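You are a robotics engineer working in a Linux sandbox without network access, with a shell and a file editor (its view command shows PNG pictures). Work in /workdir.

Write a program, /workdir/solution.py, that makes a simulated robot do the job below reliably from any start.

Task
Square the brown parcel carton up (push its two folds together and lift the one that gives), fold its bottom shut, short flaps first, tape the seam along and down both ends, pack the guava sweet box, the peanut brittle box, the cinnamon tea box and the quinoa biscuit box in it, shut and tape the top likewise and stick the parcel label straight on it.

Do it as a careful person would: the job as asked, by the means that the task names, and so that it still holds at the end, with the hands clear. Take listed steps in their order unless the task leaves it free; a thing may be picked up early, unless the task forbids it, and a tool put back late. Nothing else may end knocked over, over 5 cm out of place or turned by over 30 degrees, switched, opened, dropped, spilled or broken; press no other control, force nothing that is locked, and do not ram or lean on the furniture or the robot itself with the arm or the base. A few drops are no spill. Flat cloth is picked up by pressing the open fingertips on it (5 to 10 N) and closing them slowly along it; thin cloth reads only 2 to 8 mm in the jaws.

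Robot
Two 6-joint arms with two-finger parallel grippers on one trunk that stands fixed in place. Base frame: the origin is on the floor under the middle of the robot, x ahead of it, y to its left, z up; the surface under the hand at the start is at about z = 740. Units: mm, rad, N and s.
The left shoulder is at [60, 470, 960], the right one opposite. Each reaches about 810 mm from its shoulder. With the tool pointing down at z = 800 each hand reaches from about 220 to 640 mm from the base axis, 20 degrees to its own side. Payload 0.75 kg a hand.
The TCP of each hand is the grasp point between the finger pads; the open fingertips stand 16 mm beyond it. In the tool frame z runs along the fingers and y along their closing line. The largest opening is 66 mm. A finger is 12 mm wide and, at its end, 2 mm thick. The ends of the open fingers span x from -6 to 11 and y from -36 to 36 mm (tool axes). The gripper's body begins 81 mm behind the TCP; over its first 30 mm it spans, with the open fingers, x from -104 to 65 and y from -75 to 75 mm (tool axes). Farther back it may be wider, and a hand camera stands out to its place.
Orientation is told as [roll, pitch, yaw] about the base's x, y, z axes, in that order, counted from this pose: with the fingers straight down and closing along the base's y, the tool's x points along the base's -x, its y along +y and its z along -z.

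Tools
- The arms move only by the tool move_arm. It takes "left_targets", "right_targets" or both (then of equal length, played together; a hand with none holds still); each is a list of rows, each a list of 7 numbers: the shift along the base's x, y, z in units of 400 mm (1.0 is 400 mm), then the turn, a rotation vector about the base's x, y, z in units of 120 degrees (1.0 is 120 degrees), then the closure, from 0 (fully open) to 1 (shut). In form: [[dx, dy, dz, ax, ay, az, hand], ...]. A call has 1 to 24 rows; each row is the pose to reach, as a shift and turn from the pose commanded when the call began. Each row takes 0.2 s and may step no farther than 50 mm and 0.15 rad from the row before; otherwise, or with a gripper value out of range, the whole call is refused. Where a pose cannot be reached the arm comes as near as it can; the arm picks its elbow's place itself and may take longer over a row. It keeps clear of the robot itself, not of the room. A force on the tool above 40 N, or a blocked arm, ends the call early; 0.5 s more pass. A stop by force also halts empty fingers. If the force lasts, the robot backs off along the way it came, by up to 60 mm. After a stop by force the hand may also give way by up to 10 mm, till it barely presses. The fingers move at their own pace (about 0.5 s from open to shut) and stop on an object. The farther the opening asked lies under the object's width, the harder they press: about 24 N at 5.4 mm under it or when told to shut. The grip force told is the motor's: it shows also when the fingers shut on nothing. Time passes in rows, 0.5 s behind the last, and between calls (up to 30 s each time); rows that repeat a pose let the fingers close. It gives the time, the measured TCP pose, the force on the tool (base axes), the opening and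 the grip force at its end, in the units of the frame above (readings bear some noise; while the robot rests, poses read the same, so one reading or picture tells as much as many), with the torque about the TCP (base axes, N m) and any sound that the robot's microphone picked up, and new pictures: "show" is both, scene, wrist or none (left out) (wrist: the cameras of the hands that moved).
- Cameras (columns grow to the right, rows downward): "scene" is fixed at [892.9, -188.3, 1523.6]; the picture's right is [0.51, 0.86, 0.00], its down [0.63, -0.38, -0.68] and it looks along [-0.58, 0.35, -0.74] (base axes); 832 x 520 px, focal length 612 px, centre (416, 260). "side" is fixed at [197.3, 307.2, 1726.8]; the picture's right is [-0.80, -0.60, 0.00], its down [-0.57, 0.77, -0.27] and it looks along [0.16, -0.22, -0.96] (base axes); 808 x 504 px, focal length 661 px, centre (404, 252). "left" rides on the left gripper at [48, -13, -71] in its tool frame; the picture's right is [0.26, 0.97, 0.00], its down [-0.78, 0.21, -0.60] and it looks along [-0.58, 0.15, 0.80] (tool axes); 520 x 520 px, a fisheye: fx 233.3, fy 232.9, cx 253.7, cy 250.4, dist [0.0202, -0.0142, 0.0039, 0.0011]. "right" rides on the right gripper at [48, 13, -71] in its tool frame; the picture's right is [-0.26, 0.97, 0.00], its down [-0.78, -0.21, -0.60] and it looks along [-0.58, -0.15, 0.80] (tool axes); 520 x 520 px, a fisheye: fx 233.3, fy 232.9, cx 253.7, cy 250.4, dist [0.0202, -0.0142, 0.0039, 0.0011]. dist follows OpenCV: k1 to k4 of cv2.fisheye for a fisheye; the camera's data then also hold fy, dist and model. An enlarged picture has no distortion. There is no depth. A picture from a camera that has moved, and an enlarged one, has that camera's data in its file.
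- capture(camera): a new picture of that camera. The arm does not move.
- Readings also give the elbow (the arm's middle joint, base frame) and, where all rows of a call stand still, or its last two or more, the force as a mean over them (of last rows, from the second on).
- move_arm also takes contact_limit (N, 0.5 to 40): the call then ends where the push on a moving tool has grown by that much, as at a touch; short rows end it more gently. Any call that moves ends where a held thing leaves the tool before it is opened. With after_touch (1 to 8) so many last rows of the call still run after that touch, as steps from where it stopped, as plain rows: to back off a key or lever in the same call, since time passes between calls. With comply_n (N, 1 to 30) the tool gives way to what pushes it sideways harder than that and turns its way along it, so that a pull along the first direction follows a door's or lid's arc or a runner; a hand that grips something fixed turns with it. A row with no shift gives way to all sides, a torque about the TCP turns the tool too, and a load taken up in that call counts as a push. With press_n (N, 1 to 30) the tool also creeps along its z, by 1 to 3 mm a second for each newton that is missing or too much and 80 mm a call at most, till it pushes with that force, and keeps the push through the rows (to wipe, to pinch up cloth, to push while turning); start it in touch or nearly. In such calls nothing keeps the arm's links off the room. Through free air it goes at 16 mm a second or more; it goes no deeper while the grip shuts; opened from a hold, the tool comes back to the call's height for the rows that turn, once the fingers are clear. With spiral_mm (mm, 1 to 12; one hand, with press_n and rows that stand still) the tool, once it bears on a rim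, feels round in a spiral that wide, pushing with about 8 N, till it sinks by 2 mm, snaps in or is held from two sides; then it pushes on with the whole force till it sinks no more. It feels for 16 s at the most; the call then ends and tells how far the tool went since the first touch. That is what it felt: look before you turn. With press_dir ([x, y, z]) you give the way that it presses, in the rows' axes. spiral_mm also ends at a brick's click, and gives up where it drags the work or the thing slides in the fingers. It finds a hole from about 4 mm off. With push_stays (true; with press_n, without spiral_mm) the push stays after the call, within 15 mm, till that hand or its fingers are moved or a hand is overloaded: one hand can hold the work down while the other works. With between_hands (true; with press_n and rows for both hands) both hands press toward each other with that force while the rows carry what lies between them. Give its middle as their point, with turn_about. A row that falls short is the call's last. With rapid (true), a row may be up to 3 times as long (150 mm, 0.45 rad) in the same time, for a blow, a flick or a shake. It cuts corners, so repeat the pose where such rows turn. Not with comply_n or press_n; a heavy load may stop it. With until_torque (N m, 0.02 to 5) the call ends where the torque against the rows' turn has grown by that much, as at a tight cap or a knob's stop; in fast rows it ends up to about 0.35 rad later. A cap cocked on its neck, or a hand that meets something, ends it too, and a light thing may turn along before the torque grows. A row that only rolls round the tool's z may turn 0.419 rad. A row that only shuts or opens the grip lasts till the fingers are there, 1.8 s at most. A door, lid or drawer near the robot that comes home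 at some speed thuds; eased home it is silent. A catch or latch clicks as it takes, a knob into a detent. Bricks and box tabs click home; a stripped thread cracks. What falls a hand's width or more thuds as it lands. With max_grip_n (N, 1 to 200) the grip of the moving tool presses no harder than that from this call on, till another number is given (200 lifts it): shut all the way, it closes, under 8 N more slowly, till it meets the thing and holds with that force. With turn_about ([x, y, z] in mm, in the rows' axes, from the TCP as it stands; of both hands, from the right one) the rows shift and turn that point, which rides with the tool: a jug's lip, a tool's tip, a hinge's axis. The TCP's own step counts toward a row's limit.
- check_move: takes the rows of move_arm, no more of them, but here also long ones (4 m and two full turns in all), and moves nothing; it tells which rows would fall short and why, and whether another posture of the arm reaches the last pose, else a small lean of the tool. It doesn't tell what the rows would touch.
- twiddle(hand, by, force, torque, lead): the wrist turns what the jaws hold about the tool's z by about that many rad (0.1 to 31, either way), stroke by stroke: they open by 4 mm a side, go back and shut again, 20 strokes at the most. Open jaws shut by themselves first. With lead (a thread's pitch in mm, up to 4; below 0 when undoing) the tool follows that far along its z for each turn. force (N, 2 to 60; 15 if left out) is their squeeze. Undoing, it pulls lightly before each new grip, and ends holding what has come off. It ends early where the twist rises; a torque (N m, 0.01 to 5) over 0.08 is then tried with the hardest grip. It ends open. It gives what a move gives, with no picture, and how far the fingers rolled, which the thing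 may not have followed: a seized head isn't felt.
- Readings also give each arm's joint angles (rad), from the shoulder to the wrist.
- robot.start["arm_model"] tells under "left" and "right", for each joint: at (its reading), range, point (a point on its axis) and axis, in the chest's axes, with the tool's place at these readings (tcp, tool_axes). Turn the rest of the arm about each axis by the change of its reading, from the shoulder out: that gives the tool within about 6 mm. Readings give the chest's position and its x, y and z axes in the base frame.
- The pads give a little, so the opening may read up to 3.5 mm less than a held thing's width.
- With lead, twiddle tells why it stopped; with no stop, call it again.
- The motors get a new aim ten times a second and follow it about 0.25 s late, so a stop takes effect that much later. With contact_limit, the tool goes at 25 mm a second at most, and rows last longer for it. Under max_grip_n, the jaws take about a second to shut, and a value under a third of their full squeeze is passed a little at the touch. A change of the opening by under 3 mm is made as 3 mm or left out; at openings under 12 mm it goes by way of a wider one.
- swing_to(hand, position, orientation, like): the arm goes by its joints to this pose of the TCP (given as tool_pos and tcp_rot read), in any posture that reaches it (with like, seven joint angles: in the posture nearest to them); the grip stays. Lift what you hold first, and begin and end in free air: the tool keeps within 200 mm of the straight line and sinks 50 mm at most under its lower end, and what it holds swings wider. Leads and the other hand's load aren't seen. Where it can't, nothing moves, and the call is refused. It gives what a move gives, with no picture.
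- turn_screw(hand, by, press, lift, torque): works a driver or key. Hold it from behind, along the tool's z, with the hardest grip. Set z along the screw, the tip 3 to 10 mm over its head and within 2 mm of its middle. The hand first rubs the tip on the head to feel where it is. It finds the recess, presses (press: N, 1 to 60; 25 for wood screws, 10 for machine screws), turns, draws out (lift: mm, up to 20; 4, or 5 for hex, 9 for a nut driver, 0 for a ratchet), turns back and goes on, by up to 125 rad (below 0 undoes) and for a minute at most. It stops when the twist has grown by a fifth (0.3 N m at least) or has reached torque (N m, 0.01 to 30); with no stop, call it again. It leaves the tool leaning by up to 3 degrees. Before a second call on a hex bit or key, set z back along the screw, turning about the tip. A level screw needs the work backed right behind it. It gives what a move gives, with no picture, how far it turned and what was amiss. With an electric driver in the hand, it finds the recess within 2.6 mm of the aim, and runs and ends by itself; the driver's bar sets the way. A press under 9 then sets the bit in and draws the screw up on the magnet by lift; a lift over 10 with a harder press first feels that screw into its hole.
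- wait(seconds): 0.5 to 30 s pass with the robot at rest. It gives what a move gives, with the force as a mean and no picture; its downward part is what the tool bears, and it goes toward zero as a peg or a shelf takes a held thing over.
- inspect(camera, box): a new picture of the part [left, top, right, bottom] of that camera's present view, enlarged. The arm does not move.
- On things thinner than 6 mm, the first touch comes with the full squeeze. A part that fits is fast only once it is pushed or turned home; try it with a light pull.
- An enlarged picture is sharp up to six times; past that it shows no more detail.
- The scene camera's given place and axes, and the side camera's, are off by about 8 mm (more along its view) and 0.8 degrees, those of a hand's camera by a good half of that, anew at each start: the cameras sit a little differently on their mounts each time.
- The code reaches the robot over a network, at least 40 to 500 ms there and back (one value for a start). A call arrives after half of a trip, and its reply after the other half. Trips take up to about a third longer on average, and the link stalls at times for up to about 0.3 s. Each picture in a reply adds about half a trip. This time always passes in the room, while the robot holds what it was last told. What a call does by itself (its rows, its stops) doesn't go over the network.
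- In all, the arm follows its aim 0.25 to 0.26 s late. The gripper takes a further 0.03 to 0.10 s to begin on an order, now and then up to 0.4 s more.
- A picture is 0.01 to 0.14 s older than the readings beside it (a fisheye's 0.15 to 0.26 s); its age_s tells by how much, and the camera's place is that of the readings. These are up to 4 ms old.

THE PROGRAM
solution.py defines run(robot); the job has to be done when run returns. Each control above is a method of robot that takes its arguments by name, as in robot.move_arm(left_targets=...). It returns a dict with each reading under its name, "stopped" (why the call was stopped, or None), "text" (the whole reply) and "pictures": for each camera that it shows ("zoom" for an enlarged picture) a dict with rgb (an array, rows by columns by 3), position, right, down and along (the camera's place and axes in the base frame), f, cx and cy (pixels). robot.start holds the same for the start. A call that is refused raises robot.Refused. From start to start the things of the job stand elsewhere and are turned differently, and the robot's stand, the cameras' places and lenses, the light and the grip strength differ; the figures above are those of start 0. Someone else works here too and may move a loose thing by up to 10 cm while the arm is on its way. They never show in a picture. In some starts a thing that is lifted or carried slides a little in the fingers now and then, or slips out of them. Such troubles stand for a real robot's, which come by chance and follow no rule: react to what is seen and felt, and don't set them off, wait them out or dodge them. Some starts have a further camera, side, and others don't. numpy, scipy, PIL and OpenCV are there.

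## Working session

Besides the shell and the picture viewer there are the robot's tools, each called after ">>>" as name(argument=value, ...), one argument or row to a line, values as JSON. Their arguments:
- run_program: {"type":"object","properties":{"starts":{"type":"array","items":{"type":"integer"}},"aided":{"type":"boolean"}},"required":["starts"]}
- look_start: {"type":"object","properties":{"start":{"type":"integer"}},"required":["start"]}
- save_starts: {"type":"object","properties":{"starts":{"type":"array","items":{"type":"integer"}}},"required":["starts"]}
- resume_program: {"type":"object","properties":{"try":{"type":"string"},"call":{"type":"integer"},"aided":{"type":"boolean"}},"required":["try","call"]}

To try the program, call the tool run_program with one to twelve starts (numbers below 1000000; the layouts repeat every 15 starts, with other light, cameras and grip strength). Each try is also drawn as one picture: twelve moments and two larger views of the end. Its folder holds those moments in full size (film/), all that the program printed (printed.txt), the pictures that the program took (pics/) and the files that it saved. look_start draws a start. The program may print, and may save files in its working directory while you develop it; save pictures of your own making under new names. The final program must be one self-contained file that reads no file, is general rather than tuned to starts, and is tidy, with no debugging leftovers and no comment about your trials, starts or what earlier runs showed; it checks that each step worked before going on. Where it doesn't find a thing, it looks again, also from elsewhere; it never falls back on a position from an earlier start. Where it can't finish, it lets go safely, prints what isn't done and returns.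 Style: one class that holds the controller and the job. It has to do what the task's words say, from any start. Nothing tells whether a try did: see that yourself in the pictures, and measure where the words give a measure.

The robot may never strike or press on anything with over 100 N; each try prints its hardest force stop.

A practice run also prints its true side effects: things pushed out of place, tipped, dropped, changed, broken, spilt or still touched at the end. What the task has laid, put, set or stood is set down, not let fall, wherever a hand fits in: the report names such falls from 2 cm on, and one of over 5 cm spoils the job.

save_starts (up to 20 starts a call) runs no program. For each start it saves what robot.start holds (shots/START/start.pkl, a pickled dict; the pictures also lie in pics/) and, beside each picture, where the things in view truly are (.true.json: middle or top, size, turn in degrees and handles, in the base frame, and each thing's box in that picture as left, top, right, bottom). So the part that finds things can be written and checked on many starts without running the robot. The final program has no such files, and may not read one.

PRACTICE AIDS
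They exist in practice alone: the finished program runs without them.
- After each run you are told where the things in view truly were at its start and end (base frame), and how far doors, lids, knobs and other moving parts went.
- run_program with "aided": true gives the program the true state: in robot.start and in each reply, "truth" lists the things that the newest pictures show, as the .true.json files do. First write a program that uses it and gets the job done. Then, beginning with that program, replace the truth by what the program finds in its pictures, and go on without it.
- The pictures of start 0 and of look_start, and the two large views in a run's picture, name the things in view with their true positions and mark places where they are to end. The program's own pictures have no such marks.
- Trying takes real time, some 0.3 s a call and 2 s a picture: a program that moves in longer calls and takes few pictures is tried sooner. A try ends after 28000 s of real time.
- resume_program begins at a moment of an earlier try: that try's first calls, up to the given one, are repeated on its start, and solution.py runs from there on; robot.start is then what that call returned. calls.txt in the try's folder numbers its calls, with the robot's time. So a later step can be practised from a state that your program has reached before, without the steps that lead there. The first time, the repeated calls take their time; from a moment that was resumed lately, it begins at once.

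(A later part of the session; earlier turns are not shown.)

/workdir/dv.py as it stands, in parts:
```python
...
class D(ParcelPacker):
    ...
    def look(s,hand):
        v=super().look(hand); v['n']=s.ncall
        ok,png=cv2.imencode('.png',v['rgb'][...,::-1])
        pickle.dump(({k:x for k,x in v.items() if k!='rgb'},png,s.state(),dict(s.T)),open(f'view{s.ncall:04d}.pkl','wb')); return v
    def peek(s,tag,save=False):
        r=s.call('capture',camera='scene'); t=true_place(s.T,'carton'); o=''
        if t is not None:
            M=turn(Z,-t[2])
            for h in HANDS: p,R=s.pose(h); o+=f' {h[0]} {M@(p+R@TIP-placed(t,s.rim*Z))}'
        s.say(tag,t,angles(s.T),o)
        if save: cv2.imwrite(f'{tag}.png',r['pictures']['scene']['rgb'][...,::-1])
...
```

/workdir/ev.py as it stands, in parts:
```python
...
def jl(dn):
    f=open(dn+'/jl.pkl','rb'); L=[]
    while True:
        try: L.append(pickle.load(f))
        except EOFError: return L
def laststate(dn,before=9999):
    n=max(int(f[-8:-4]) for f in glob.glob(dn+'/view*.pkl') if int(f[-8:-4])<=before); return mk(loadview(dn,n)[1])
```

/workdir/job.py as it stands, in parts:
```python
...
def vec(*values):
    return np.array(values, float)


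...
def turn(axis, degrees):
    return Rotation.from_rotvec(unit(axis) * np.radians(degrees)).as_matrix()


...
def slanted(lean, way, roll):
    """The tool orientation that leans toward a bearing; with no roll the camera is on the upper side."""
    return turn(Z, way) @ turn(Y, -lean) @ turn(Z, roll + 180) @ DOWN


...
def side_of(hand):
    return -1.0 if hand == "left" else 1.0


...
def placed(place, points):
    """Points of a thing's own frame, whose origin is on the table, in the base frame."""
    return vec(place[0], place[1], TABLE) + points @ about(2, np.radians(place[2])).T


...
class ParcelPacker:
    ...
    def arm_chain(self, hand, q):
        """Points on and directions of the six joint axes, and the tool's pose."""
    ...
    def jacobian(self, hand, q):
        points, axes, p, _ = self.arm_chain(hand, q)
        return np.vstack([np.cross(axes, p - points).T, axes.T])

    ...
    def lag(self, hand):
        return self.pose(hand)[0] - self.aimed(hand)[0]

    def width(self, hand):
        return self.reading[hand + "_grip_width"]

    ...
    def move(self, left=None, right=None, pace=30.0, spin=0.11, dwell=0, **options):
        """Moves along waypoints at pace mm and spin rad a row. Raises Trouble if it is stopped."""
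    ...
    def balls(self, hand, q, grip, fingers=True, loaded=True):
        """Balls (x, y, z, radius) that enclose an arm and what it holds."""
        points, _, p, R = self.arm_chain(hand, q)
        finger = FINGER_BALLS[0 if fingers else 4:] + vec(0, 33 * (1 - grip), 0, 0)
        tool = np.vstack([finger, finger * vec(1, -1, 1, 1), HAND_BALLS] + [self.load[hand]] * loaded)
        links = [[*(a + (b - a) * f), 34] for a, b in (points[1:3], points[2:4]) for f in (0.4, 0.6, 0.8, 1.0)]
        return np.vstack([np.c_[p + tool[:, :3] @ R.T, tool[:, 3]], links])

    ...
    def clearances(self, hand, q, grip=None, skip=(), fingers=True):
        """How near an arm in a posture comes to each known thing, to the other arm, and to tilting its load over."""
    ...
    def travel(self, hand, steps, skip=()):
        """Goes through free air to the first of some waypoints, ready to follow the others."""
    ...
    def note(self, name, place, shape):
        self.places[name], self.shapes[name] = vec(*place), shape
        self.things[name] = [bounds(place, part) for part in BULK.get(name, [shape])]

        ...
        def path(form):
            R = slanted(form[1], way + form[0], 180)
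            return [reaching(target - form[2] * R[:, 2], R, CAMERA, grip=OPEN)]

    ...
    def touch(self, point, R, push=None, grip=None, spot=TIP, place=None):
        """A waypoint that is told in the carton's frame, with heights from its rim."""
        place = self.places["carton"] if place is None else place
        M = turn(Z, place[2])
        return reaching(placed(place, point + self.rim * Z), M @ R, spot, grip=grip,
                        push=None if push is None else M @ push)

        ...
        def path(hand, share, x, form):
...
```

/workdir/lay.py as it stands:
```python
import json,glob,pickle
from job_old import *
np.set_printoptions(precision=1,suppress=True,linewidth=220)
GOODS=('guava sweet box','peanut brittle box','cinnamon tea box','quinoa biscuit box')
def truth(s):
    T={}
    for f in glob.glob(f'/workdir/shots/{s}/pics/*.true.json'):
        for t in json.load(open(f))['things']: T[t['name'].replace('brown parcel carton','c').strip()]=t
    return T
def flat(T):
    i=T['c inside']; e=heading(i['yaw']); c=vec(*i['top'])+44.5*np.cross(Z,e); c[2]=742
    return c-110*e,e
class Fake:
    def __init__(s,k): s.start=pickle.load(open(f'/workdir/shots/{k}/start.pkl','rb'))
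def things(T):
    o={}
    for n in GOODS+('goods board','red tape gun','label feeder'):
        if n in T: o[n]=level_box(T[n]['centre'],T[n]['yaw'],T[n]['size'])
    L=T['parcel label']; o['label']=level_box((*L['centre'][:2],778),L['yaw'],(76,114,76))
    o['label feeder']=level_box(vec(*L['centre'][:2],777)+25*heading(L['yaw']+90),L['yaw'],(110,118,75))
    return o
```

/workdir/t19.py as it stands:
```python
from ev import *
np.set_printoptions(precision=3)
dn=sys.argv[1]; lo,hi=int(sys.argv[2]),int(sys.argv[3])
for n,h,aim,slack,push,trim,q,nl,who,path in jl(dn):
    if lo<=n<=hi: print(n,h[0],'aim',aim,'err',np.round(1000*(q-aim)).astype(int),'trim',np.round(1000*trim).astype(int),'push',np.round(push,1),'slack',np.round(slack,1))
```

>>> resume_program(
  try="059_start0",
  call=65,
  aided=true,
)

```text
start 0: the program ran to its end; ended at 218 s after 31 calls; force stops 0; side effects: parcel right is still touched; parcel back is still touched; parcel left is still touched; picture: runs/061_start0/film.png
truly, at the start (base frame, mm): guava sweet box middle [348.0, -59.0, 768.0], turned -92.0 degrees; brown parcel carton inside top [374.0, 258.0, 818.0], turned -56.0 degrees; peanut brittle box middle [344.0, -171.0, 766.0], turned -92.0 degrees; cinnamon tea box middle [434.0, -62.0, 769.0], turned -92.0 degrees; quinoa biscuit box middle [430.0, -174.0, 767.0], turned -92.0 degrees; parcel label middle [548.0, -21.0, 815.0], turned -96.0 degrees; brown parcel carton left top flap middle [462.0, 359.0, 748.0], turned to 0.0 degrees (shut 90.0, open 0.0); brown parcel carton left wall middle [391.0, 312.0, 748.0], turned to 2.0 degrees (shut 90.0, open 0.0); brown parcel carton front top flap middle [485.0, 332.0, 742.0], turned to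 0.0 degrees (shut 90.0, open 0.0); goods board middle [389.0, -116.0, 744.0], turned -92.0 degrees; brown parcel carton left bottom flap middle [321.0, 265.0, 748.0], turned to 0.0 degrees (shut 90.0, open 0.0); brown parcel carton front bottom flap middle [337.0, 234.0, 742.0], turned to 0.0 degrees (shut 90.0, open 0.0); brown parcel carton back top flap middle [568.0, 207.0, 751.0], turned to 0.0 degrees (shut 90.0, open 0.0); brown parcel carton back wall middle [494.0, 158.0, 751.0], turned to 178.0 degrees (shut 90.0, open 0.0); red tape gun middle [452.0, 592.0, 769.0], turned -2.0 degrees; brown parcel carton back bottom flap middle [420.0, 109.0, 751.0], turned to 0.0 degrees (shut 90.0, open 0.0)
truly, at the end (base frame, mm): brown parcel carton middle [424.0, 312.0, 742.0], turned -122.0 degrees; guava sweet box middle [348.0, -59.0, 768.0], turned -92.0 degrees; brown parcel carton inside top [387.0, 336.0, 819.0], turned -122.0 degrees; peanut brittle box middle [344.0, -171.0, 766.0], turned -92.0 degrees; cinnamon tea box middle [434.0, -62.0, 769.0], turned -92.0 degrees; quinoa biscuit box middle [430.0, -174.0, 767.0], turned -92.0 degrees; parcel label middle [548.0, -21.0, 815.0], turned -96.0 degrees; brown parcel carton left wall middle [456.0, 362.0, 799.0], turned to 45.9 degrees (shut 90.0, open 0.0); brown parcel carton right wall middle [337.0, 174.0, 796.0], turned to 45.9 degrees (shut 90.0, open 0.0); brown parcel carton left top flap middle [528.0, 316.0, 799.0], turned to 0.0 degrees (shut 90.0, open 0.0); brown parcel carton left bottom flap middle [384.0, 407.0, 799.0], turned to 0.3 degrees (shut 90.0, open 0.0); brown parcel carton back wall middle [369.0, 224.0, 853.0], turned to 134.1 degrees (shut 90.0, open 0.0); brown parcel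 carton right top flap middle [408.0, 129.0, 796.0], turned to 0.1 degrees (shut 90.0, open 0.0); brown parcel carton right bottom flap middle [265.0, 220.0, 796.0], turned to -0.0 degrees (shut 90.0, open 0.0); brown parcel carton front top flap middle [499.0, 264.0, 742.0], turned to 0.1 degrees (shut 90.0, open 0.0); brown parcel carton front bottom flap middle [349.0, 360.0, 742.0], turned to 0.0 degrees (shut 90.0, open 0.0)
truly, parts that move: brown parcel carton left top flap turns from 90 (shut) to 0 (open) degrees: 0 at the start, 0 to 0 on the way, 0 at the end; brown parcel carton left wall turns from 90 (shut) to 0 (open) degrees: 2 at the start, 2 to 45.9 on the way, 45.9 at the end; brown parcel carton front top flap turns from 90 (shut) to 0 (open) degrees: 0 at the start, 0 to 0.1 on the way, 0.1 at the end; brown parcel carton left bottom flap turns from 90 (shut) to 0 (open) degrees: 0 at the start, 0 to 0.4 on the way, 0.3 at the end; brown parcel carton front bottom flap turns from 90 (shut) to 0 (open) degrees: 0 at the start, 0 to 0 on the way, 0 at the end; brown parcel carton back top flap turns from 90 (shut) to 0 (open) degrees: 0 at the start, 0 to 0 on the way, 0 at the end; brown parcel carton back wall turns from 90 (shut) to 0 (open) degrees: 178 at the start, 134.1 to 178 on the way, 134.1 at the end; brown parcel carton back bottom flap turns from 90 (shut) to 0 (open) degrees: 0 at the start, 0 to 0.4 on the way, 0.4 at the end
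resume /workdir/runs/059_start0/view0065.pkl
touch 28 3 [ 1.4 -1.3  2.3] [-4. -9.  9.  2.  5. -2.]
touch 28 6 [ 1.4 -1.2  2.2] [-3. -7.  7.  1.  3.  3.]
touch 28 9 [ 1.5 -1.1  2.2] [-5. -8.  9.  5.  6.  1.]
touch 15 3 [2.1 1.1 2.2] [-5. -2. -4.  9.  3.  2.]
touch 15 6 [2.1 1.1 2.2] [-4. -1. -6.  8.  1.  1.]
touch 15 9 [2.1 1.2 2.1] [-4.  0. -7.  8.  0.  1.]
  80 a [402.  276.2 -32.3] wall 2/2 b:0,-0,?,0 t:0,0,0,0  l [ -1.2 188.    2.7] r [   1.5 -187.4    9.9]
[ 1. -4.  4.  0. 11.  1.]
  82 b8 [402.6 275.4 -32. ] wall 2/2 b:0,-0,?,0 t:0,0,0,0  l [ -0.9 187.8   3.1] r [   0.9 -187.4   16.2]
[-1.  6. -4.  4.  6. -5.]
  84 b10 [402.  275.4 -32.2] wall 4/4 b:0,-0,?,0 t:0,0,0,0  l [ -1.2 187.7   2.8] r [   1.6 -187.3   15.7]
[-0.  4.  3. -3. 14. -3.]
  86 b12 [401.8 275.4 -32.1] wall 4/4 b:0,-0,?,0 t:0,0,0,0  l [ -0.7 187.5   2.6] r [   1.3 -187.2   16.4]
[-0.  2.  6. -1. 16. -5.]
  88 b14 [401.8 275.4 -32.1] wall 5/5 b:0,-0,?,0 t:0,0,0,0  l [ -0.7 187.2   2.6] r [   1.  -186.9   17.6]
[ 1.  1.  4. -3. 13. -7.]
  90 b16 [401.3 275.9 -32.4] wall 5/5 b:0,-0,?,0 t:0,0,0,0  l [ -1.1 187.1   2.7] r [   2.  -187.1   18.6]
[ 2. -0.  3. -4. 12. -5.]
  92 b [401.  275.8 -32.1] wall 9/9 b:0,-0,?,0 t:0,0,0,0  l [ -0.6 186.7   2.5] r [   1.1 -186.2   29.4]
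[ 1.  5. -1.  1. 10. -7.]
  94 c [400.5 276.  -32.1] wall 20/20 b:0,-0,?,0 t:0,0,0,?  l [ -1.1 183.7   2.9] r [   1.4 -183.    55.1]
[  1.   2.  -4.   2.   9. -10.]
  96 c [396.4 268.  -32.5] wall 46/46 b:0,-0,0,? t:0,0,0,?  l [ -1.8 166.2   2.3] r [   1.8 -163.9  112.6]
[ 2. -6.  6. -2. 10.  9.]
```

```bash
cd /workdir; f(){ grep -E "$2" runs/059_start$1/moves.txt | sed 's/  */ /g; s/\[ /[/g; s/ w 0.0//g' | cut -c1-200; }; echo 12 slide; f 12 " slide" | head -3;  echo 12; f 12 "crease|fold_long|shift"; echo 7; f 7 crease
```

```text
12 slide
39 slide 967 | l [-18.3 193.3 10. ] lag [-3.1 -1.7 -0.5] F [-4.2 -0.2 1.9] | r [-13.6 -192.1 19.1] lag [1.3 2.7 5.5] F [-3.2 -4.8 2.5] 
40 slide 968 | l [-59.6 163. 2.2] lag [-2.4 -16.1 -0.4] F [5.6 1.5 -3.7] | r [-89.9 -177.7 16.6] lag [-8.4 13.5 10.9] F [5.3 9.4 -3.9] 
41 slide 968 | l [-106.3 177.7 5.1] lag [-0.7 -0.9 0.6] F [-0.7 -0.8 -4.4] | r [-162.9 -200.3 11.9] lag [-1.5 4.9 4.3] F [2.1 8.1 -3.1] 
12
118 crease_short 1144 | l [35.8 97.7 51.8] lag [0.9 0.2 -0.2] F [0.4 0.2 2.6] w 55.0 
119 crease_short 1145 | l [34.6 93.9 -37.4] lag [-0.2 -4.5 -3.4] F [2.1 -1.5 5.4] w 32.2 
120 crease_short 1147 | l [35.6 95.4 105.4] lag [0.7 -2.1 0.5] F [1.1 -0.2 -3.6] w 55.4 
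126 crease_short 1144 | l [33.2 -97.2 50.4] lag [-1.8 0.3 -1.6] F [1.1 -0.2 2.5] w 55.0 
127 crease_short 1145 | l [40.8 -109.3 -1.7] lag [4.7 -10.1 32.1] F [-8.2 1.6 31.6] w 32.2 
128 crease_short 1147 | l [32.1 -96.2 104.1] lag [-2.8 1.3 -0.9] F [0.7 -0.8 -3.8] w 55.0 
134 crease_short 1144 | l [32.8 -98.6 52.6] lag [-2.1 -1.1 0.6] F [-0.4 0. 1.7] w 55.0 
135 crease_short 1145 | l [32.3 -93.8 -37.4] lag [-2.5 4.5 -3.4] F [-1.8 1.4 4. ] w 31.0 
136 crease_short 1147 | l [32. -98.7 107.2] lag [-2.8 -1.2 2.2] F [0.3 -1. -3.7] w 55.0 
142 shift_carton 1096 | l [-76.2 0.3 28.1] lag [0.7 0.3 2.1] F [0.3 -0.8 2.6] w 40.0 
144 shift_carton 1098 | l [-73. -16.6 27.5] lag [1.2 -0.3 1.5] F [-2.8 2.1 -1.1] w 2.2 
146 shift_carton 1100 | l [-74.2 -14.7 113.6] lag [-0. 1.5 2.6] F [0.6 -0.2 -3.1] w 39.4 
153 fold_long 1167 | l [43.7 -1. 24.8] lag [0.8 -1. 1. ] F [-0.2 0.2 2.7] w 65.9 
154 fold_long 1168 | l [47.9 -1. -5.4] lag [1.8 -1. 0.6] F [1. -1.2 4.4] w 65.9 
155 fold_long 1170 | l [48.2 0.9 -7.2] lag [2.1 1. -1.2] F [0.2 0.1 2.9] w 65.9 | r [-75.1 -58.8 78. ] lag [4.9 2.8 15.6] F [-1.6 -0.6 12.3] 
156 fold_long 1170 | l [43.7 0.2 -9.7] lag [-2.1 0.3 -3.7] F [-2.2 0.5 2. ] w 65.9 | r [-52.1 -62.5 73. ] lag [17. -0.7 12. ] F [-2.2 0.6 10.1] 
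157 fold_long 1170 | l [43.1 0.4 -10.1] lag [-2.6 0.4 -4.1] F [0.5 1.1 2.4] w 65.9 | r [-43.8 -62.8 69.8] lag [15.2 -1. 12. ] F [-3.3 3.4 14.5] 
158 fold_long 1170 | l [43.6 -0.9 -10.2] lag [-2.2 -0.9 -4.3] F [1. 0.5 1. ] w 65.9 | r [-26.8 -66.1 57.9] lag [23.4 -4. 6. ] F [-0.4 2.8 6.2] 
159 fold_long 1170 | l [43.4 -1.2 -10.4] lag [-2.4 -1.3 -4.5] F [-3.6 0.6 1.1] w 65.9 | r [-17.8 -70. 19. ] lag [21.5 -7.4 -22.4] F [-1. 1.2 1.4] 
160 fold_long 1170 | l [44.3 -1.1 -10.4] lag [-1.6 -1.1 -4.4] F [-3.1 1. 1.8] w 65.9 | r [-19.7 -69.8 5.5] lag [12.9 -7.2 -23.1] F [-0.2 1. 2.7] 
161 fold_long 1170 | l [44.4 -0.8 -10.5] lag [-1.4 -0.8 -4.5] F [-3.4 1. 1. ] w 65.9 | r [-21.3 -66.6 0.4] lag [7.2 -4.3 -15.5] F [-0.4 1.5 4.6] 
162 fold_long 1170 | l [46.7 1.2 -10.6] lag [0.8 1.2 -4.6] F [1.5 -2. 1.4] w 65.9 | r [-22.4 -64.5 -0.4] lag [5.5 -2.5 -3.3] F [1.5 0.6 9.6] 
163 fold_long 1171 | r [-23.7 -64.6 -1.8] lag [4.4 -2.6 -4.8] F [0.8 -3.5 17.2] 
164 fold_long 1175 | l [46.4 1.6 -10.9] lag [0.5 1.5 -4.9] F [-3.3 0.9 0. ] w 46.1 
165 fold_long 1176 | l [35. -0.4 109.2] lag [1. -0.3 0.8] F [1.6 -0.6 -3. ] w 46.1 
166 fold_long 1177 | l [91.5 -13.7 63. ] lag [0.3 1.3 1. ] F [10.3 -0.1 0.9] 
167 fold_long 1179 | l [81.9 -12. 59.6] lag [1.7 2.9 -2.4] F [12.9 0.5 1.5] | r [-24. -64.3 -1.8] lag [4.1 -2.3 -4.8] F [-0.1 2.6 16.3] 
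168 fold_long 1179 | l [71.7 -12. 58.6] lag [2.3 2.9 -1.9] F [12.2 0. 2.3] | r [-23.9 -64.7 -1.9] lag [4.1 -2.7 -4.9] F [-4.1 1.2 15.6] 
169 fold_long 1179 | l [60. -12. 57.9] lag [0.5 2.9 0.6] F [14.1 1.2 4.9] | r [-27.1 -64.7 -3. ] lag [1. -2.6 -5.9] F [-3.3 -5.6 15.4] 
170 fold_long 1179 | l [50.3 -11.7 47.7] lag [-0.2 3.1 -4. ] F [10.1 0.3 1.2] | r [-24.3 -66. -9.7] lag [3.8 -3.8 -12.5] F [-2.3 -6.3 14.9] 
171 fold_long 1179 | l [41. -9.6 37.7] lag [1.5 5.2 -3.9] F [11.5 1.1 2.1] | r [-24.4 -67. -14.2] lag [3.7 -4.8 -16.9] F [-2.2 -4. 12. ] 
172 fold_long 1179 | l [35.3 -8.8 26.4] lag [2.6 6. -2.6] F [10. 0.4 1.8] | r [-27.5 -66.7 -16.6] lag [0.6 -4.4 -19.2] F [-1. -0.6 11.3] 
173 fold_long 1179 | l [33.2 -7.3 14.9] lag [4.3 7.6 -1. ] F [12.6 2.1 2.1] | r [-31.3 -65.8 -17.4] lag [-3.1 -3.5 -20. ] F [-1.9 -0.8 12.4] 
174 fold_long 1179 | l [33. -8.2 4. ] lag [4.7 6.8 1.1] F [3.8 2.4 11.1] | r [-33.6 -65.8 -20.3] lag [-5.3 -3.6 -22.8] F [-1.4 -3.2 10.1] 
175 fold_long 1180 | l [33. -8.1 3.9] lag [4.7 6.9 1. ] F [3.1 2.3 12.8] 
176 fold_long 1183 | l [57.7 -13.9 76.4] lag [1.8 1.1 -1.4] F [-8.7 0.6 -1.5] | r [-55.5 -63.4 64.3] lag [0.3 -1.2 -13.2] F [-0.4 2.1 -3.1] 
182 shift_carton 1096 | l [-76.5 -1.3 26.6] lag [0.5 -1.3 0.6] F [-0.3 -0.4 2.7] w 40.0 
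184 shift_carton 1098 | l [-22.4 -10. 29.1] lag [-5.3 -3.5 3.1] F [-12.4 5. 9.1] w 3.5 
7
110 crease_short 1144 | l [34.1 98. 52.5] lag [-0.8 0.5 0.5] F [0.6 -0.7 3. ] w 54.5 
111 crease_short 1145 | l [32.2 92.7 -36.4] lag [-2.6 -5.7 -2.4] F [2.2 -2.3 5.4] w 31.3 
112 crease_short 1147 | l [32.5 96.9 105.6] lag [-2.4 -0.6 0.6] F [0.4 -0.6 -3. ] w 55.4 
118 crease_short 1144 | l [35. -96.3 53.3] lag [0.1 1.2 1.3] F [0.2 -0.1 2.1] w 55.1 
119 crease_short 1145 | l [46.3 -104.3 -1.7] lag [10.2 -5.1 32.1] F [-6.3 2.8 29.6] w 31.7 
120 crease_short 1147 | l [36.5 -96.5 107.6] lag [1.6 1. 2.6] F [1. 1. -2.5] w 54.5 
126 crease_short 1144 | l [33.3 -98.1 54. ] lag [-1.7 -0.7 2. ] F [-0.6 -1. 2.6] w 54.5 
127 crease_short 1145 | l [41.7 -106.3 -3.3] lag [5.8 -7.2 30.5] F [-7.1 3.1 27.3] w 31.7 
128 crease_short 1147 | l [32.4 -98.9 109.3] lag [-2.5 -1.4 4.4] F [1.5 -0.9 -2.6] w 54.7 
134 crease_short 1144 | l [32.4 -98.7 52.7] lag [-2.4 -1.2 0.7] F [-0. -0.3 1.5] w 54.7 
135 crease_short 1145 | l [44.6 -105.6 -3.3] lag [8.6 -6.4 30.5] F [-6.8 2.1 30.1] w 31.5 
136 crease_short 1147 | l [35.5 -97.8 106. ] lag [0.6 -0.2 1. ] F [1.3 -0.7 -3.6] w 54.5 
```

```bash
cd /workdir; cat > solution.py <<'E'
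import sys; sys.path.insert(0,'/workdir')
from dv import *
def run(robot):
    s=D(robot,'/workdir/runs/059_start7/view0116.pkl'); flap='right'
    s.note('carton',vec(418.5,272.5,-12.1),s.shapes['carton'])
    def st(outer, width, up, force): return s.touch(vec(35, (width / 2 - outer) * side_of(flap), up), slanted(18, 0, 180), -force * Z, 1 - width / 66)
    flap='left'
    steps=[st(-o,-w,u,f)._replace(grip=1-w/66) for o,w,u,f in ((125, 55, 105, 0), (125, 55, 52, 0), (118, 55, 15, 1),(118,55,5,2),(117.5,55,-3,3),(117,55,-10,3), (117, 55, -18, 4),(116, 47, -25, 5))]
    steps=[s.touch(vec(35, (w / 2 - o), u), slanted(18, 0, 180), -f * Z, 1 - w / 66) for o,w,u,f in ((125, 55, 105, 0), (125, 55, 52, 0), (118, 55, 15, 1),(118,55,5,2),(117.5,55,-3,3),(117,55,-10,3), (117, 55, -18, 4),(116, 47, -25, 5))]
    s.travel('left',steps); s.move(steps[1],pace=20)
    for i,step in enumerate(steps[2:]):
        s.move(step,pace=6,dwell=1); s.peek(f'p{i}'); print('     ',s.lag('left'),s.reading['left_wrist_force'],s.width('left'))
        if i in(3,5): cv2.imwrite(f'w{i}.png',s.look('left')['rgb'][...,::-1]); cv2.imwrite(f'r{i}.png',s.look('right')['rgb'][...,::-1])
E
```

```text
(no output)
```

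>>> resume_program(
  try="059_start7",
  call=116,
  aided=true,
)

```text
start 7: the program ran to its end; ended at 298 s after 18 calls; force stops 0; side effects: parcel right is still touched; parcel right bottom is still touched; picture: runs/062_start7/film.png
truly, at the start (base frame, mm): brown parcel carton middle [375.0, 266.0, 742.0], turned -52.0 degrees; guava sweet box middle [370.0, -262.0, 768.0], turned 72.0 degrees; brown parcel carton inside top [340.0, 238.0, 818.0], turned -52.0 degrees; peanut brittle box middle [404.0, -155.0, 766.0], turned 72.0 degrees; cinnamon tea box middle [288.0, -236.0, 769.0], turned 72.0 degrees; quinoa biscuit box middle [322.0, -129.0, 767.0], turned 72.0 degrees; parcel label middle [526.0, -71.0, 815.0], turned -81.0 degrees; brown parcel carton left bottom flap middle [287.0, 241.0, 748.0], turned to 0.0 degrees (shut 90.0, open 0.0); brown parcel carton front bottom flap middle [306.0, 211.0, 742.0], turned to 0.0 degrees (shut 90.0, open 0.0); brown parcel carton left wall middle [354.0, 294.0, 748.0], turned to 2.0 degrees (shut 90.0, open 0.0); brown parcel carton back bottom flap middle [399.0, 93.0, 751.0], turned to 0.0 degrees (shut 90.0, open 0.0); brown parcel carton back wall middle [468.0, 148.0, 751.0], turned to 178.0 degrees (shut 90.0, open 0.0); brown parcel carton left top flap middle [420.0, 346.0, 748.0], turned to 0.0 degrees (shut 90.0, open 0.0); brown parcel carton front top flap middle [445.0, 321.0, 742.0], turned to 0.0 degrees (shut 90.0, open 0.0); brown parcel carton back top flap middle [538.0, 203.0, 751.0], turned to 0.0 degrees (shut 90.0, open 0.0); goods board middle [346.0, -196.0, 744.0], turned 72.0 degrees
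truly, at the end (base frame, mm): brown parcel carton middle [346.0, 283.0, 871.0], turned -101.0 degrees; guava sweet box middle [370.0, -262.0, 768.0], turned 72.0 degrees; brown parcel carton inside top [421.0, 266.0, 915.0], turned -101.0 degrees; peanut brittle box middle [404.0, -155.0, 766.0], turned 72.0 degrees; cinnamon tea box middle [288.0, -236.0, 769.0], turned 72.0 degrees; quinoa biscuit box middle [322.0, -129.0, 767.0], turned 72.0 degrees; parcel label middle [526.0, -71.0, 815.0], turned -81.0 degrees; brown parcel carton right bottom flap middle [408.0, 190.0, 910.0], turned to 96.4 degrees (shut 90.0, open 0.0); brown parcel carton right wall middle [399.0, 155.0, 866.0], turned to 87.4 degrees (shut 90.0, open 0.0); brown parcel carton back bottom flap middle [496.0, 242.0, 959.0], turned to -1.1 degrees (shut 90.0, open 0.0); brown parcel carton back wall middle [496.0, 246.0, 871.0], turned to 92.6 degrees (shut 90.0, open 0.0); brown parcel carton front bottom flap middle [345.0, 279.0, 959.0], turned to -1.5 degrees (shut 90.0, open 0.0); brown parcel carton right top flap middle [400.0, 158.0, 781.0], turned to -0.0 degrees (shut 90.0, open 0.0); brown parcel carton left bottom flap middle [434.0, 336.0, 930.0], turned to 75.0 degrees (shut 90.0, open 0.0); brown parcel carton back top flap middle [494.0, 250.0, 782.0], turned to 3.9 degrees (shut 90.0, open 0.0); brown parcel carton front top flap middle [345.0, 287.0, 782.0], turned to -2.6 degrees (shut 90.0, open 0.0)
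truly, parts that move: brown parcel carton left bottom flap turns from 90 (shut) to 0 (open) degrees: 0 at the start, 0 to 140.9 on the way, 75 at the end; brown parcel carton front bottom flap turns from 90 (shut) to 0 (open) degrees: 0 at the start, -1.5 to 0.1 on the way, -1.5 at the end; brown parcel carton left wall turns from 90 (shut) to 0 (open) degrees: 2 at the start, 2 to 135 on the way, 87.4 at the end; brown parcel carton back bottom flap turns from 90 (shut) to 0 (open) degrees: 0 at the start, -5.5 to 1.1 on the way, -1.1 at the end; brown parcel carton back wall turns from 90 (shut) to 0 (open) degrees: 178 at the start, 45 to 178 on the way, 92.6 at the end; brown parcel carton left top flap turns from 90 (shut) to 0 (open) degrees: 0 at the start, 0 to 0 on the way, 0 at the end; brown parcel carton front top flap turns from 90 (shut) to 0 (open) degrees: 0 at the start, -2.6 to 1.3 on the way, -2.6 at the end; brown parcel carton back top flap turns from 90 (shut) to 0 (open) degrees: 0 at the start, -0.2 to 3.9 on the way, 3.9 at the end
resume /workdir/runs/059_start7/view0116.pkl
 120 p0 [417.2 270.5 -11.4] wall 87/87 b:75,74,-2,-1 t:?,-0,?,-0  l [ 36.  -87.2  15.4] r [ -48.2 -182.1  133.5]
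      [1.6 1.1 0.4] [0.6, 0.0, 4.5] 55.1
 122 p1 [417.2 270.5 -11.4] wall 87/87 b:75,85,-2,-1 t:?,-0,?,-0  l [ 36.2 -85.8   4.3] r [ -48.  -182.2  133.1]
      [ 2.1  2.4 -0.7] [0.2, 0.5, 4.2] 55.1
 124 p2 [417.5 270.5 -11.5] wall ?/88 b:75,91,-2,-1 t:?,-0,1,0  l [ 36.5 -85.8  -2.1] r [ -47.8 -182.4  133. ]
      [2.2 1.9 0.9] [-0.4, 1.0, 6.6] 55.3
 126 p3 [419.7 269.  -11.4] wall ?/88 b:75,93,-2,-1 t:?,-0,-1,2  l [ 36.7 -86.1  -2.5] r [ -50.8 -181.2  132.8]
      [ 4.5 -0.3  7.4] [-1.5, 0.9, 13.8] 55.3
 130 p4 [421.2 265.4 -11.3] wall ?/87 b:75,95,-2,-1 t:?,-0,-2,4  l [ 36.8 -87.   -3.3] r [ -53.  -177.8  132.7]
      [ 5.7 -4.5 14.6] [1.3, -1.5, 21.1] 55.3
 132 p5 [421.  264.8 -11.4] wall ?/87 b:75,96,-2,-1 t:?,-0,-3,4  l [ 36.8 -90.7  -3.3] r [ -52.8 -177.3  132.6]
      [ 5.3 -5.6 21.6] [-1.7, 1.1, 24.9] 47.7
```

```bash
cd /workdir; python3 t19.py runs/059_start12 147 162 | grep " r "; grep -E "^15[0-4]" runs/059_start12/moves.txt | sed 's/  */ /g' | cut -c1-150; sed -n 147,158p runs/059_start12/calls.txt | tr '\n' ';'; ls runs/059_start12/film
```

```text
148 r aim [ 1.126  0.313  1.423  0.     0.446 -0.   ] err [-2  5  0  0  0 -6] trim [0 0 0 0 0 0] push [0. 0. 0.] slack [-1. -1.  1. -1. -1. -1.]
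152 r aim [ 1.37   0.856  0.796 -0.794  0.675  0.439] err [  2   0 -39   8  12 -18] trim [0 0 0 0 0 0] push [0. 0. 0.] slack [ 1.  1. -1. -1.  1.  1.]
155 r aim [ 1.34   0.856  0.796 -0.77   0.654  0.405] err [ -8  -8 -17  -8 -14   1] trim [ -2   0  20  -8 -12  18] push [ 2.  -0.4  0. ] slack [-1.   0.9 -0.9  1.  -1.  -1. ]
156 r aim [ 1.321  0.858  0.797 -0.756  0.639  0.386] err [-24 -13   4 -26 -21  27] trim [ -2   0  20  -8 -12  18] push [ 5.8 -1.3 -1. ] slack [-1.   1.  -0.6  1.  -1.  -1. ]
157 r aim [ 1.303  0.862  0.8   -0.746  0.621  0.372] err [-21 -14   6 -29 -21  27] trim [ -2   0  20  -8 -12  18] push [ 6.4 -1.4 -2.4] slack [-1.   1.   0.4  1.  -1.  -1. ]
158 r aim [ 1.288  0.868  0.808 -0.745  0.601  0.369] err [-33 -11  11 -22 -15  18] trim [ -2   0  20  -8 -12  18] push [ 5.1 -1.1 -3. ] slack [-1.  1.  1.  1. -1. -1.]
159 r aim [ 1.268  0.879  0.82  -0.75   0.571  0.372] err [-30  19  21  -9  -1  19] trim [ -2   0  20  -8 -12  18] push [ 3.5 -0.8 -3.5] slack [-1.   1.   1.  -0.6 -1.   0.1]
160 r aim [ 1.256  0.893  0.837 -0.771  0.54   0.395] err [-19  14  29  -1  -3  14] trim [ -2   0  20  -8 -12  18] push [ 2.  -0.4 -3.5] slack [-1.  1.  1. -1. -1.  1.]
161 r aim [ 1.249  0.907  0.853 -0.801  0.514  0.428] err [-11   8  27 -20 -13  32] trim [ -2   0  20  -8 -12  18] push [ 0.8 -0.2 -2.9] slack [-1.  1.  1. -1. -1.  1.]
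162 r aim [ 1.248  0.922  0.87  -0.842  0.492  0.474] err [ -8  -3  15 -12  -8  15] trim [ -2   0  20  -8 -12  18] push [ 0. -0. -3.] slack [-1.  1.  1. -1. -1.  1.]
151 travel 618 | l [ 32.4 0.2 105.9] lag [-1.5 0.2 -2.4] F [-5.6 2.2 -3.4] w 65.9 
152 travel 618 | r [-97.9 -58.7 77.8] lag [-0.9 3. 15.5] F [-0.1 -7.3 8. ] w 0.0 
153 fold_long 1167 | l [43.7 -1. 24.8] lag [ 0.8 -1. 1. ] F [-0.2 0.2 2.7] w 65.9 
154 fold_long 1168 | l [47.9 -1. -5.4] lag [ 1.8 -1. 0.6] F [ 1. -1.2 4.4] w 65.9 
147 361.2 s move_arm;148 362.6 s move_arm;149 363.0 s capture;150 363.5 s capture;151 366.7 s move_arm;152 369.3 s move_arm;153 370.7 s move_arm;154 373.2 s move_arm;155 374.6 s move_arm;156 375.9 s move_arm;157 377.1 s move_arm;158 378.3 s move_arm;00_0s.png
01_20s.png
02_41s.png
03_90s.png
04_118s.png
05_146s.png
06_188s.png
07_223s.png
08_265s.png
09_314s.png
10_371s.png
11_432s.png
```

```bash
cd /workdir; python3 -c "
from PIL import Image
im=Image.open('runs/059_start12/film/10_371s.png'); im=im.resize((1280,800),Image.LANCZOS).point(lambda v:int(255*(v/255)**0.7)); im.save('v/a.png')"; cat > t21.py <<'E'
from ev import *
dn=sys.argv[1]; n0=int(sys.argv[2]); d=laststate(dn,n0)
for n,h,aim,slack,push,trim,q,nl,who,path in jl(dn):
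    if n<=n0: d.aim[h]=aim
    if n==n0: hand=h; qq=q
P=d.places['carton']; M=turn(Z,-P[2]); o=placed(P,d.rim*Z)
print(d.clearances(hand,d.aim[hand],1.0))
for b in d.balls(hand,d.aim[hand],1.0)[12:]: print(M@(b[:3]-o),b[3],b[:3])
E
python3 t21.py runs/059_start12 152
```

```text
{'table': np.float64(231.25000000000023), 'stand': np.float64(149.51458562244366), 'background': np.float64(368.47989001033443), 'carton': np.float64(13.430840041808214), 'gun': np.float64(378.0649548491895), 'label': np.float64(396.4209998288982), 'guava sweet box': np.float64(371.02860248067145), 'peanut brittle box': np.float64(298.946260443961), 'cinnamon tea box': np.float64(350.49802711043253), 'quinoa biscuit box': np.float64(265.5571704075289), 'board': np.float64(280.4748471304683), 'shoulder': np.float64(445.9862987806953), 'left': np.float64(114.19661207455582)}
[ -94.5 -146.3  146.1] 21.0 [ 292.2  134.5 1063.1]
[-119.8 -139.8  133.6] 21.0 [ 268.8  146.1 1050.6]
[-170.4 -126.8  108.4] 21.0 [ 221.9  169.4 1025.4]
[-195.7 -120.3   95.9] 21.0 [ 198.5  181.  1012.9]
[ -91.5 -155.1  135.6] 21.0 [ 293.3  125.3 1052.6]
[-116.8 -148.6  123.1] 21.0 [ 269.8  136.9 1040.1]
[-167.5 -135.6   97.9] 21.0 [ 223.   160.2 1014.9]
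[-192.8 -129.1   85.4] 21.0 [ 199.6  171.8 1002.4]
[-155.9 -158.6  129.8] 38.0 [ 229.5  135.3 1046.8]
[-173.5 -188.4  149.8] 34.0 [ 206.1  109.8 1066.8]
[-193.3 -222.   172.3] 34.0 [ 179.8   81.  1089.3]
[-127.8 -160.1   72.3] 18.0 [256.7 128.  989.3]
[-169.8 -137.8  168.5] 20.0 [ 220.2  158.5 1085.5]
[-177.6 -114.7  196.3] 32.0 [ 217.4  182.8 1113.3]
[-189.4 -680.2  105.6] 34.0 [  88.3 -368.  1022.6]
[-189.8 -627.1  135.9] 34.0 [  98.9 -315.9 1052.9]
[-190.3 -574.   166.2] 34.0 [ 109.5 -263.9 1083.2]
[-190.7 -520.9  196.5] 34.0 [ 120.2 -211.8 1113.5]
[-191.7 -401.3  186.8] 34.0 [ 144.1  -94.6 1103.8]
[-192.2 -341.5  181.9] 34.0 [ 156.   -36.  1098.9]
[-192.7 -281.7  177. ] 34.0 [ 167.9   22.6 1094. ]
[-193.2 -221.9  172.2] 34.0 [ 179.9   81.1 1089.2]
```

View /workdir/v/a.png

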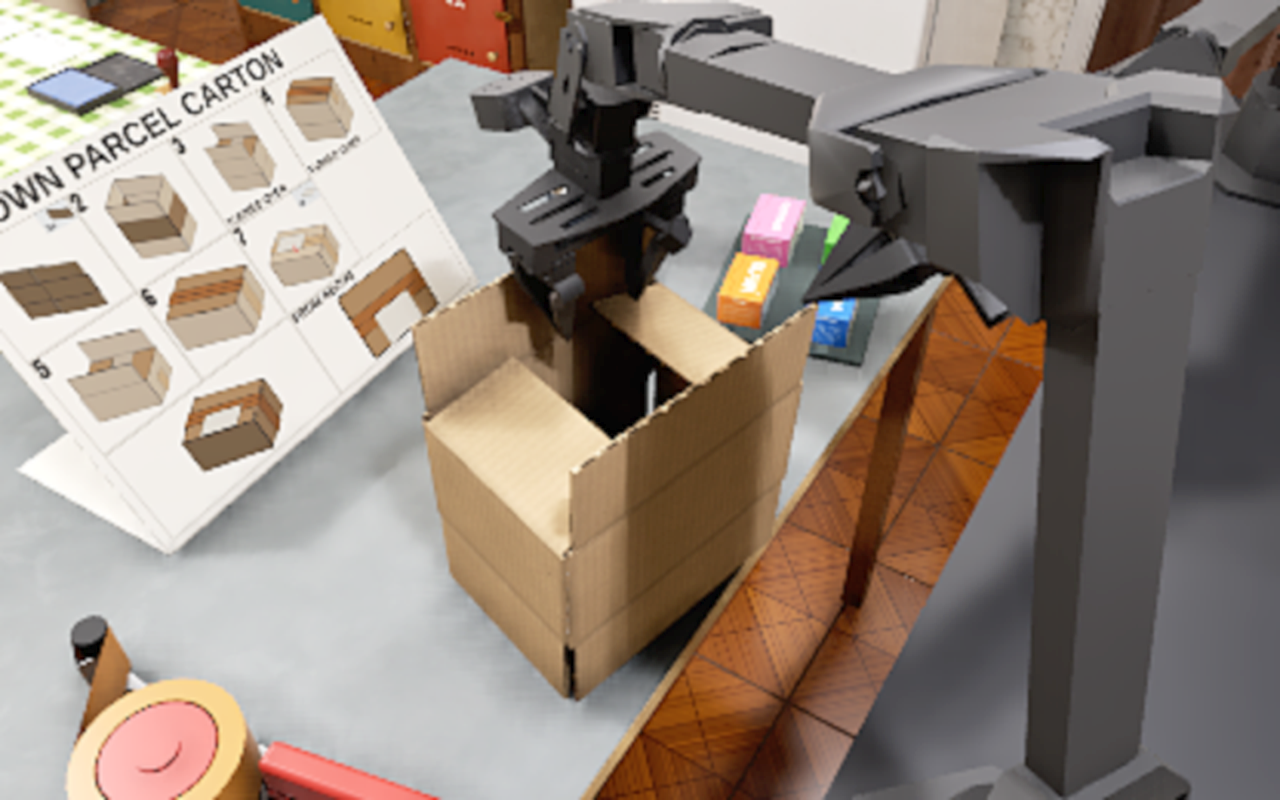

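```bash
cd /workdir
cat > t22.py <<'E'
from ev import *
np.set_printoptions(precision=1,linewidth=200)
d=ParcelPacker(lay.Fake(0))
def grav(h,q):
    pts,ax,p,R=d.arm_chain(h,q); sh,el,wr=pts[1],pts[2],pts[3]
    masses=[(0.79,sh+(el-sh)*0.68,2),(0.32,el+(wr-el)*0.35,3),(0.41,el+(wr-el)*0.84,4),(0.115,wr+47*R[:,2],5),(0.42+0.17,p+R@vec(-8,0,-80),6)]
    return np.array([sum(np.cross(c-pts[j],-9.81*m*Z)@ax[j] for m,c,n in masses if j<n) for j in range(6)])/1000
rows=[]
for dn in sorted(glob.glob('runs/05[6-9]_start*')):
    if not os.path.exists(dn+'/jl.pkl'): continue
    for n,h,aim,slack,push,trim,q,nl,who,path in jl(dn):
        if who not in('travel','tour') or nl or np.any(push): continue
        pts=d.arm_chain(h,aim)[0]; reach=np.hypot(*(pts[3]-pts[0])[:2])
        fr=vec(0.002,0.003+2.5e-5*reach,0.008,0.003,0.005,0.003); sag=vec(0,fr[1],0.009,0,0,0)
        motor=aim-sag+fr*slack+trim
        if who=='tour' and 0: continue
        rows.append((dn,h,slack,(q-motor)*STIFFNESS/1e3,grav(h,aim),q-aim,d.jacobian(h,aim)))
print(len(rows))
pickle.dump(rows,open('fr.pkl','wb'))
S=np.array([r[2] for r in rows]);E=np.array([r[3] for r in rows]);G=np.array([r[4] for r in rows]);Q=np.array([r[5] for r in rows])
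np.set_printoptions(precision=3)
for j in range(6):
    ok=(np.abs(S[:,j])>.99)&(np.abs(Q[:,j])<.035)
    A=np.c_[G[:,j],np.ones(len(G)),-S[:,j],-S[:,j]*np.abs(G[:,j])][ok]; x=np.linalg.lstsq(A,E[ok,j],rcond=None)[0]
    r=(E[ok,j]-A@x)/STIFFNESS[j]*1e6
    print(j,'sag*g,const,fr,fr*g',x,'resid mrad %.1f'%r.std(),'now %.1f mean %.1f'%(1000*Q[ok,j].std(),1000*Q[ok,j].mean()),'g range',G[:,j].min().round(1),G[:,j].max().round(1))
for dn in sorted({r[0] for r in rows}):
  for h in HANDS:
    m=np.array([r[0]==dn and r[1]==h for r in rows]); o=''
    for j in (0,1,2,4):
        ok=m&(np.abs(S[:,j])>.99)&(np.abs(Q[:,j])<.035)
        A=np.c_[G[:,j],-S[:,j]*(1 if j in(0,4) else np.abs(G[:,j])/np.abs(G[:,j]).mean())][ok]; x=np.linalg.lstsq(A,E[ok,j],rcond=None)[0]; o+=' | %.2f %.2f r%.1f'%(*x,((E[ok,j]-A@x)/STIFFNESS[j]*1e6).std())
    print(dn[5:],h[0],m.sum(),o)
E
python3 t22.py
```

```text
406
0 sag*g,const,fr,fr*g [ 0.    -0.013  0.156  0.   ] resid mrad 2.9 now 2.9 mean -0.1 g range 0.0 0.0
1 sag*g,const,fr,fr*g [ 0.89  -0.085  1.207  0.457] resid mrad 3.6 now 5.2 mean 1.7 g range 2.0 9.1
2 sag*g,const,fr,fr*g [ 0.348  0.597  2.112 -0.145] resid mrad 5.9 now 6.0 mean -1.0 g range -0.3 4.1
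3 sag*g,const,fr,fr*g [0.44  0.011 0.066 0.396] resid mrad 5.1 now 5.6 mean -0.5 g range -0.6 0.6
4 sag*g,const,fr,fr*g [ 0.476  0.018  0.454 -0.319] resid mrad 4.4 now 4.8 mean 0.8 g range -0.7 0.6
5 sag*g,const,fr,fr*g [-0.993 -0.008  0.072  4.49 ] resid mrad 5.5 now 5.7 mean -0.2 g range -0.0 0.0
057_start0 l 22  | 0.00 0.21 r2.9 | 1.00 4.12 r3.1 | 0.47 1.91 r6.5 | 0.30 0.48 r3.6
057_start0 r 21  | 0.00 0.10 r2.3 | 0.95 3.46 r2.7 | 0.40 1.61 r6.4 | 0.47 0.54 r4.9
057_start11 l 42  | 0.00 0.25 r2.1 | 0.90 4.19 r2.6 | 0.52 1.69 r3.3 | 0.77 0.34 r2.5
057_start11 r 38  | 0.00 0.15 r2.4 | 0.86 3.34 r3.2 | 0.63 1.23 r6.2 | -0.08 0.37 r5.0
057_start2 l 20  | 0.00 0.09 r3.0 | 0.83 4.40 r4.1 | 0.68 1.48 r7.1 | -0.26 0.60 r3.3
057_start2 r 20  | 0.00 0.23 r4.4 | 0.94 3.61 r3.5 | 0.37 1.66 r6.0 | 1.06 0.60 r5.1
057_start5 l 20  | 0.00 0.19 r2.5 | 0.90 4.18 r2.7 | 0.50 1.84 r5.6 | 0.36 0.34 r2.8
057_start5 r 21  | 0.00 0.11 r2.5 | 0.88 3.22 r3.3 | 0.55 1.47 r7.7 | 0.50 0.36 r4.6
059_start0 l 18  | 0.00 0.23 r2.8 | 1.04 3.98 r3.6 | 0.41 1.84 r5.9 | 0.53 0.43 r3.4
059_start0 r 17  | 0.00 0.13 r2.7 | 0.91 3.34 r3.6 | 0.40 1.42 r6.9 | 0.29 0.51 r3.6
059_start12 l 36  | 0.00 0.20 r3.4 | 0.91 4.17 r3.3 | 0.61 1.81 r5.7 | 0.75 0.32 r3.9
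059_start12 r 32  | 0.00 0.07 r2.5 | 0.89 3.46 r3.1 | 0.42 1.56 r6.3 | 0.88 0.24 r5.2
059_start3 l 21  | 0.00 0.15 r2.3 | 0.90 3.23 r3.8 | 0.50 1.40 r3.9 | 0.33 0.32 r3.2
059_start3 r 20  | 0.00 0.14 r1.9 | 0.80 2.82 r6.2 | 0.47 0.96 r6.0 | 1.34 0.30 r4.0
059_start7 l 31  | 0.00 0.04 r3.0 | 0.89 4.23 r3.0 | 0.56 1.78 r6.3 | 0.41 0.19 r4.6
059_start7 r 27  | 0.00 0.16 r2.3 | 0.88 3.53 r4.1 | 0.57 1.48 r5.2 | -0.08 0.42 r4.6
```

```bash
cd /workdir; cat > t23.py <<'E'
from ev import *
from t22g import grav,d
rows=[]
for dn in sorted(glob.glob('runs/05[6-9]_start*')):
    if not os.path.exists(dn+'/jl.pkl'): continue
    last={}
    for n,h,aim,slack,push,trim,q,nl,who,path in jl(dn):
        prev=last.get(h); last[h]=(who,np.any(push))
        if who in('travel','tour') or nl or np.any(push) or not prev or prev[0]!='travel': continue
        pts=d.arm_chain(h,aim)[0]; reach=np.hypot(*(pts[3]-pts[0])[:2])
        fr=vec(0.002,0.003+2.5e-5*reach,0.008,0.003,0.005,0.003); sag=vec(0,fr[1],0.009,0,0,0)
        motor=aim-sag+fr*slack+trim
        rows.append((dn,h,slack,(q-motor)*STIFFNESS/1e3,grav(h,aim),q-aim,trim,who,np.abs(path[-1]-path[-2]).max() if len(path)>1 else 0,d.jacobian(h,aim)[2]))
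S,E,G,Q,T=(np.array([r[i] for r in rows]) for i in(2,3,4,5,6)); J=np.array([r[9] for r in rows]); dw=np.array([r[8] for r in rows])==0
np.set_printoptions(precision=3); print(len(rows),dw.sum()); R=Q*0
for j in range(6):
    ok=(np.abs(S[:,j])>.99)&(np.abs(Q[:,j])<.03)
    A=np.c_[G[:,j],np.ones(len(G)),-S[:,j],-S[:,j]*np.abs(G[:,j])]; x=np.linalg.lstsq(A[ok],E[ok,j],rcond=None)[0]; R[:,j]=(E[:,j]-A@x)/STIFFNESS[j]*1e3
    print(j,ok.sum(),'err %.1f mean %.1f'%(1000*Q[ok,j].std(),1000*Q[ok,j].mean()),'without trim %.1f mean %.1f'%(1000*(Q-T)[ok,j].std(),1000*(Q-T)[ok,j].mean()),x,'resid %.1f'%(1000*R[ok,j].std()))
for nm,A in(('now',Q),('notrim',Q-T),('fit',R)): z=(A*J).sum(1); print(nm,'z mean %.1f std %.1f max %.1f'%(z.mean(),z.std(),np.abs(z).max()))
E
sed -n 1,8p t22.py > t22g.py; sed -i '/^rows=/d' t22g.py; python3 t23.py
```

```text
72 16
0 42 err 1.9 mean -0.1 without trim 2.9 mean -0.0 [0.    0.031 0.056 0.   ] resid 2.6
1 72 err 3.1 mean 0.1 without trim 4.0 mean 4.0 [ 0.276 -1.18   1.18  -0.276] resid 2.4
2 23 err 4.1 mean -2.7 without trim 5.3 mean -1.0 [ 0.134  1.029  1.815 -0.305] resid 3.5
3 69 err 6.4 mean -1.2 without trim 5.8 mean -2.0 [ 3.964 -0.095  0.092 -3.066] resid 5.2
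4 71 err 4.9 mean 1.6 without trim 3.9 mean -0.3 [ 0.348 -0.051  0.719 -0.698] resid 3.7
5 71 err 8.3 mean 1.1 without trim 6.0 mean 1.8 [ 3.023  0.045  0.117 -2.201] resid 5.9
now z mean 0.2 std 1.3 max 5.5
notrim z mean -2.5 std 2.3 max 7.8
fit z mean -0.5 std 1.1 max 3.1
```

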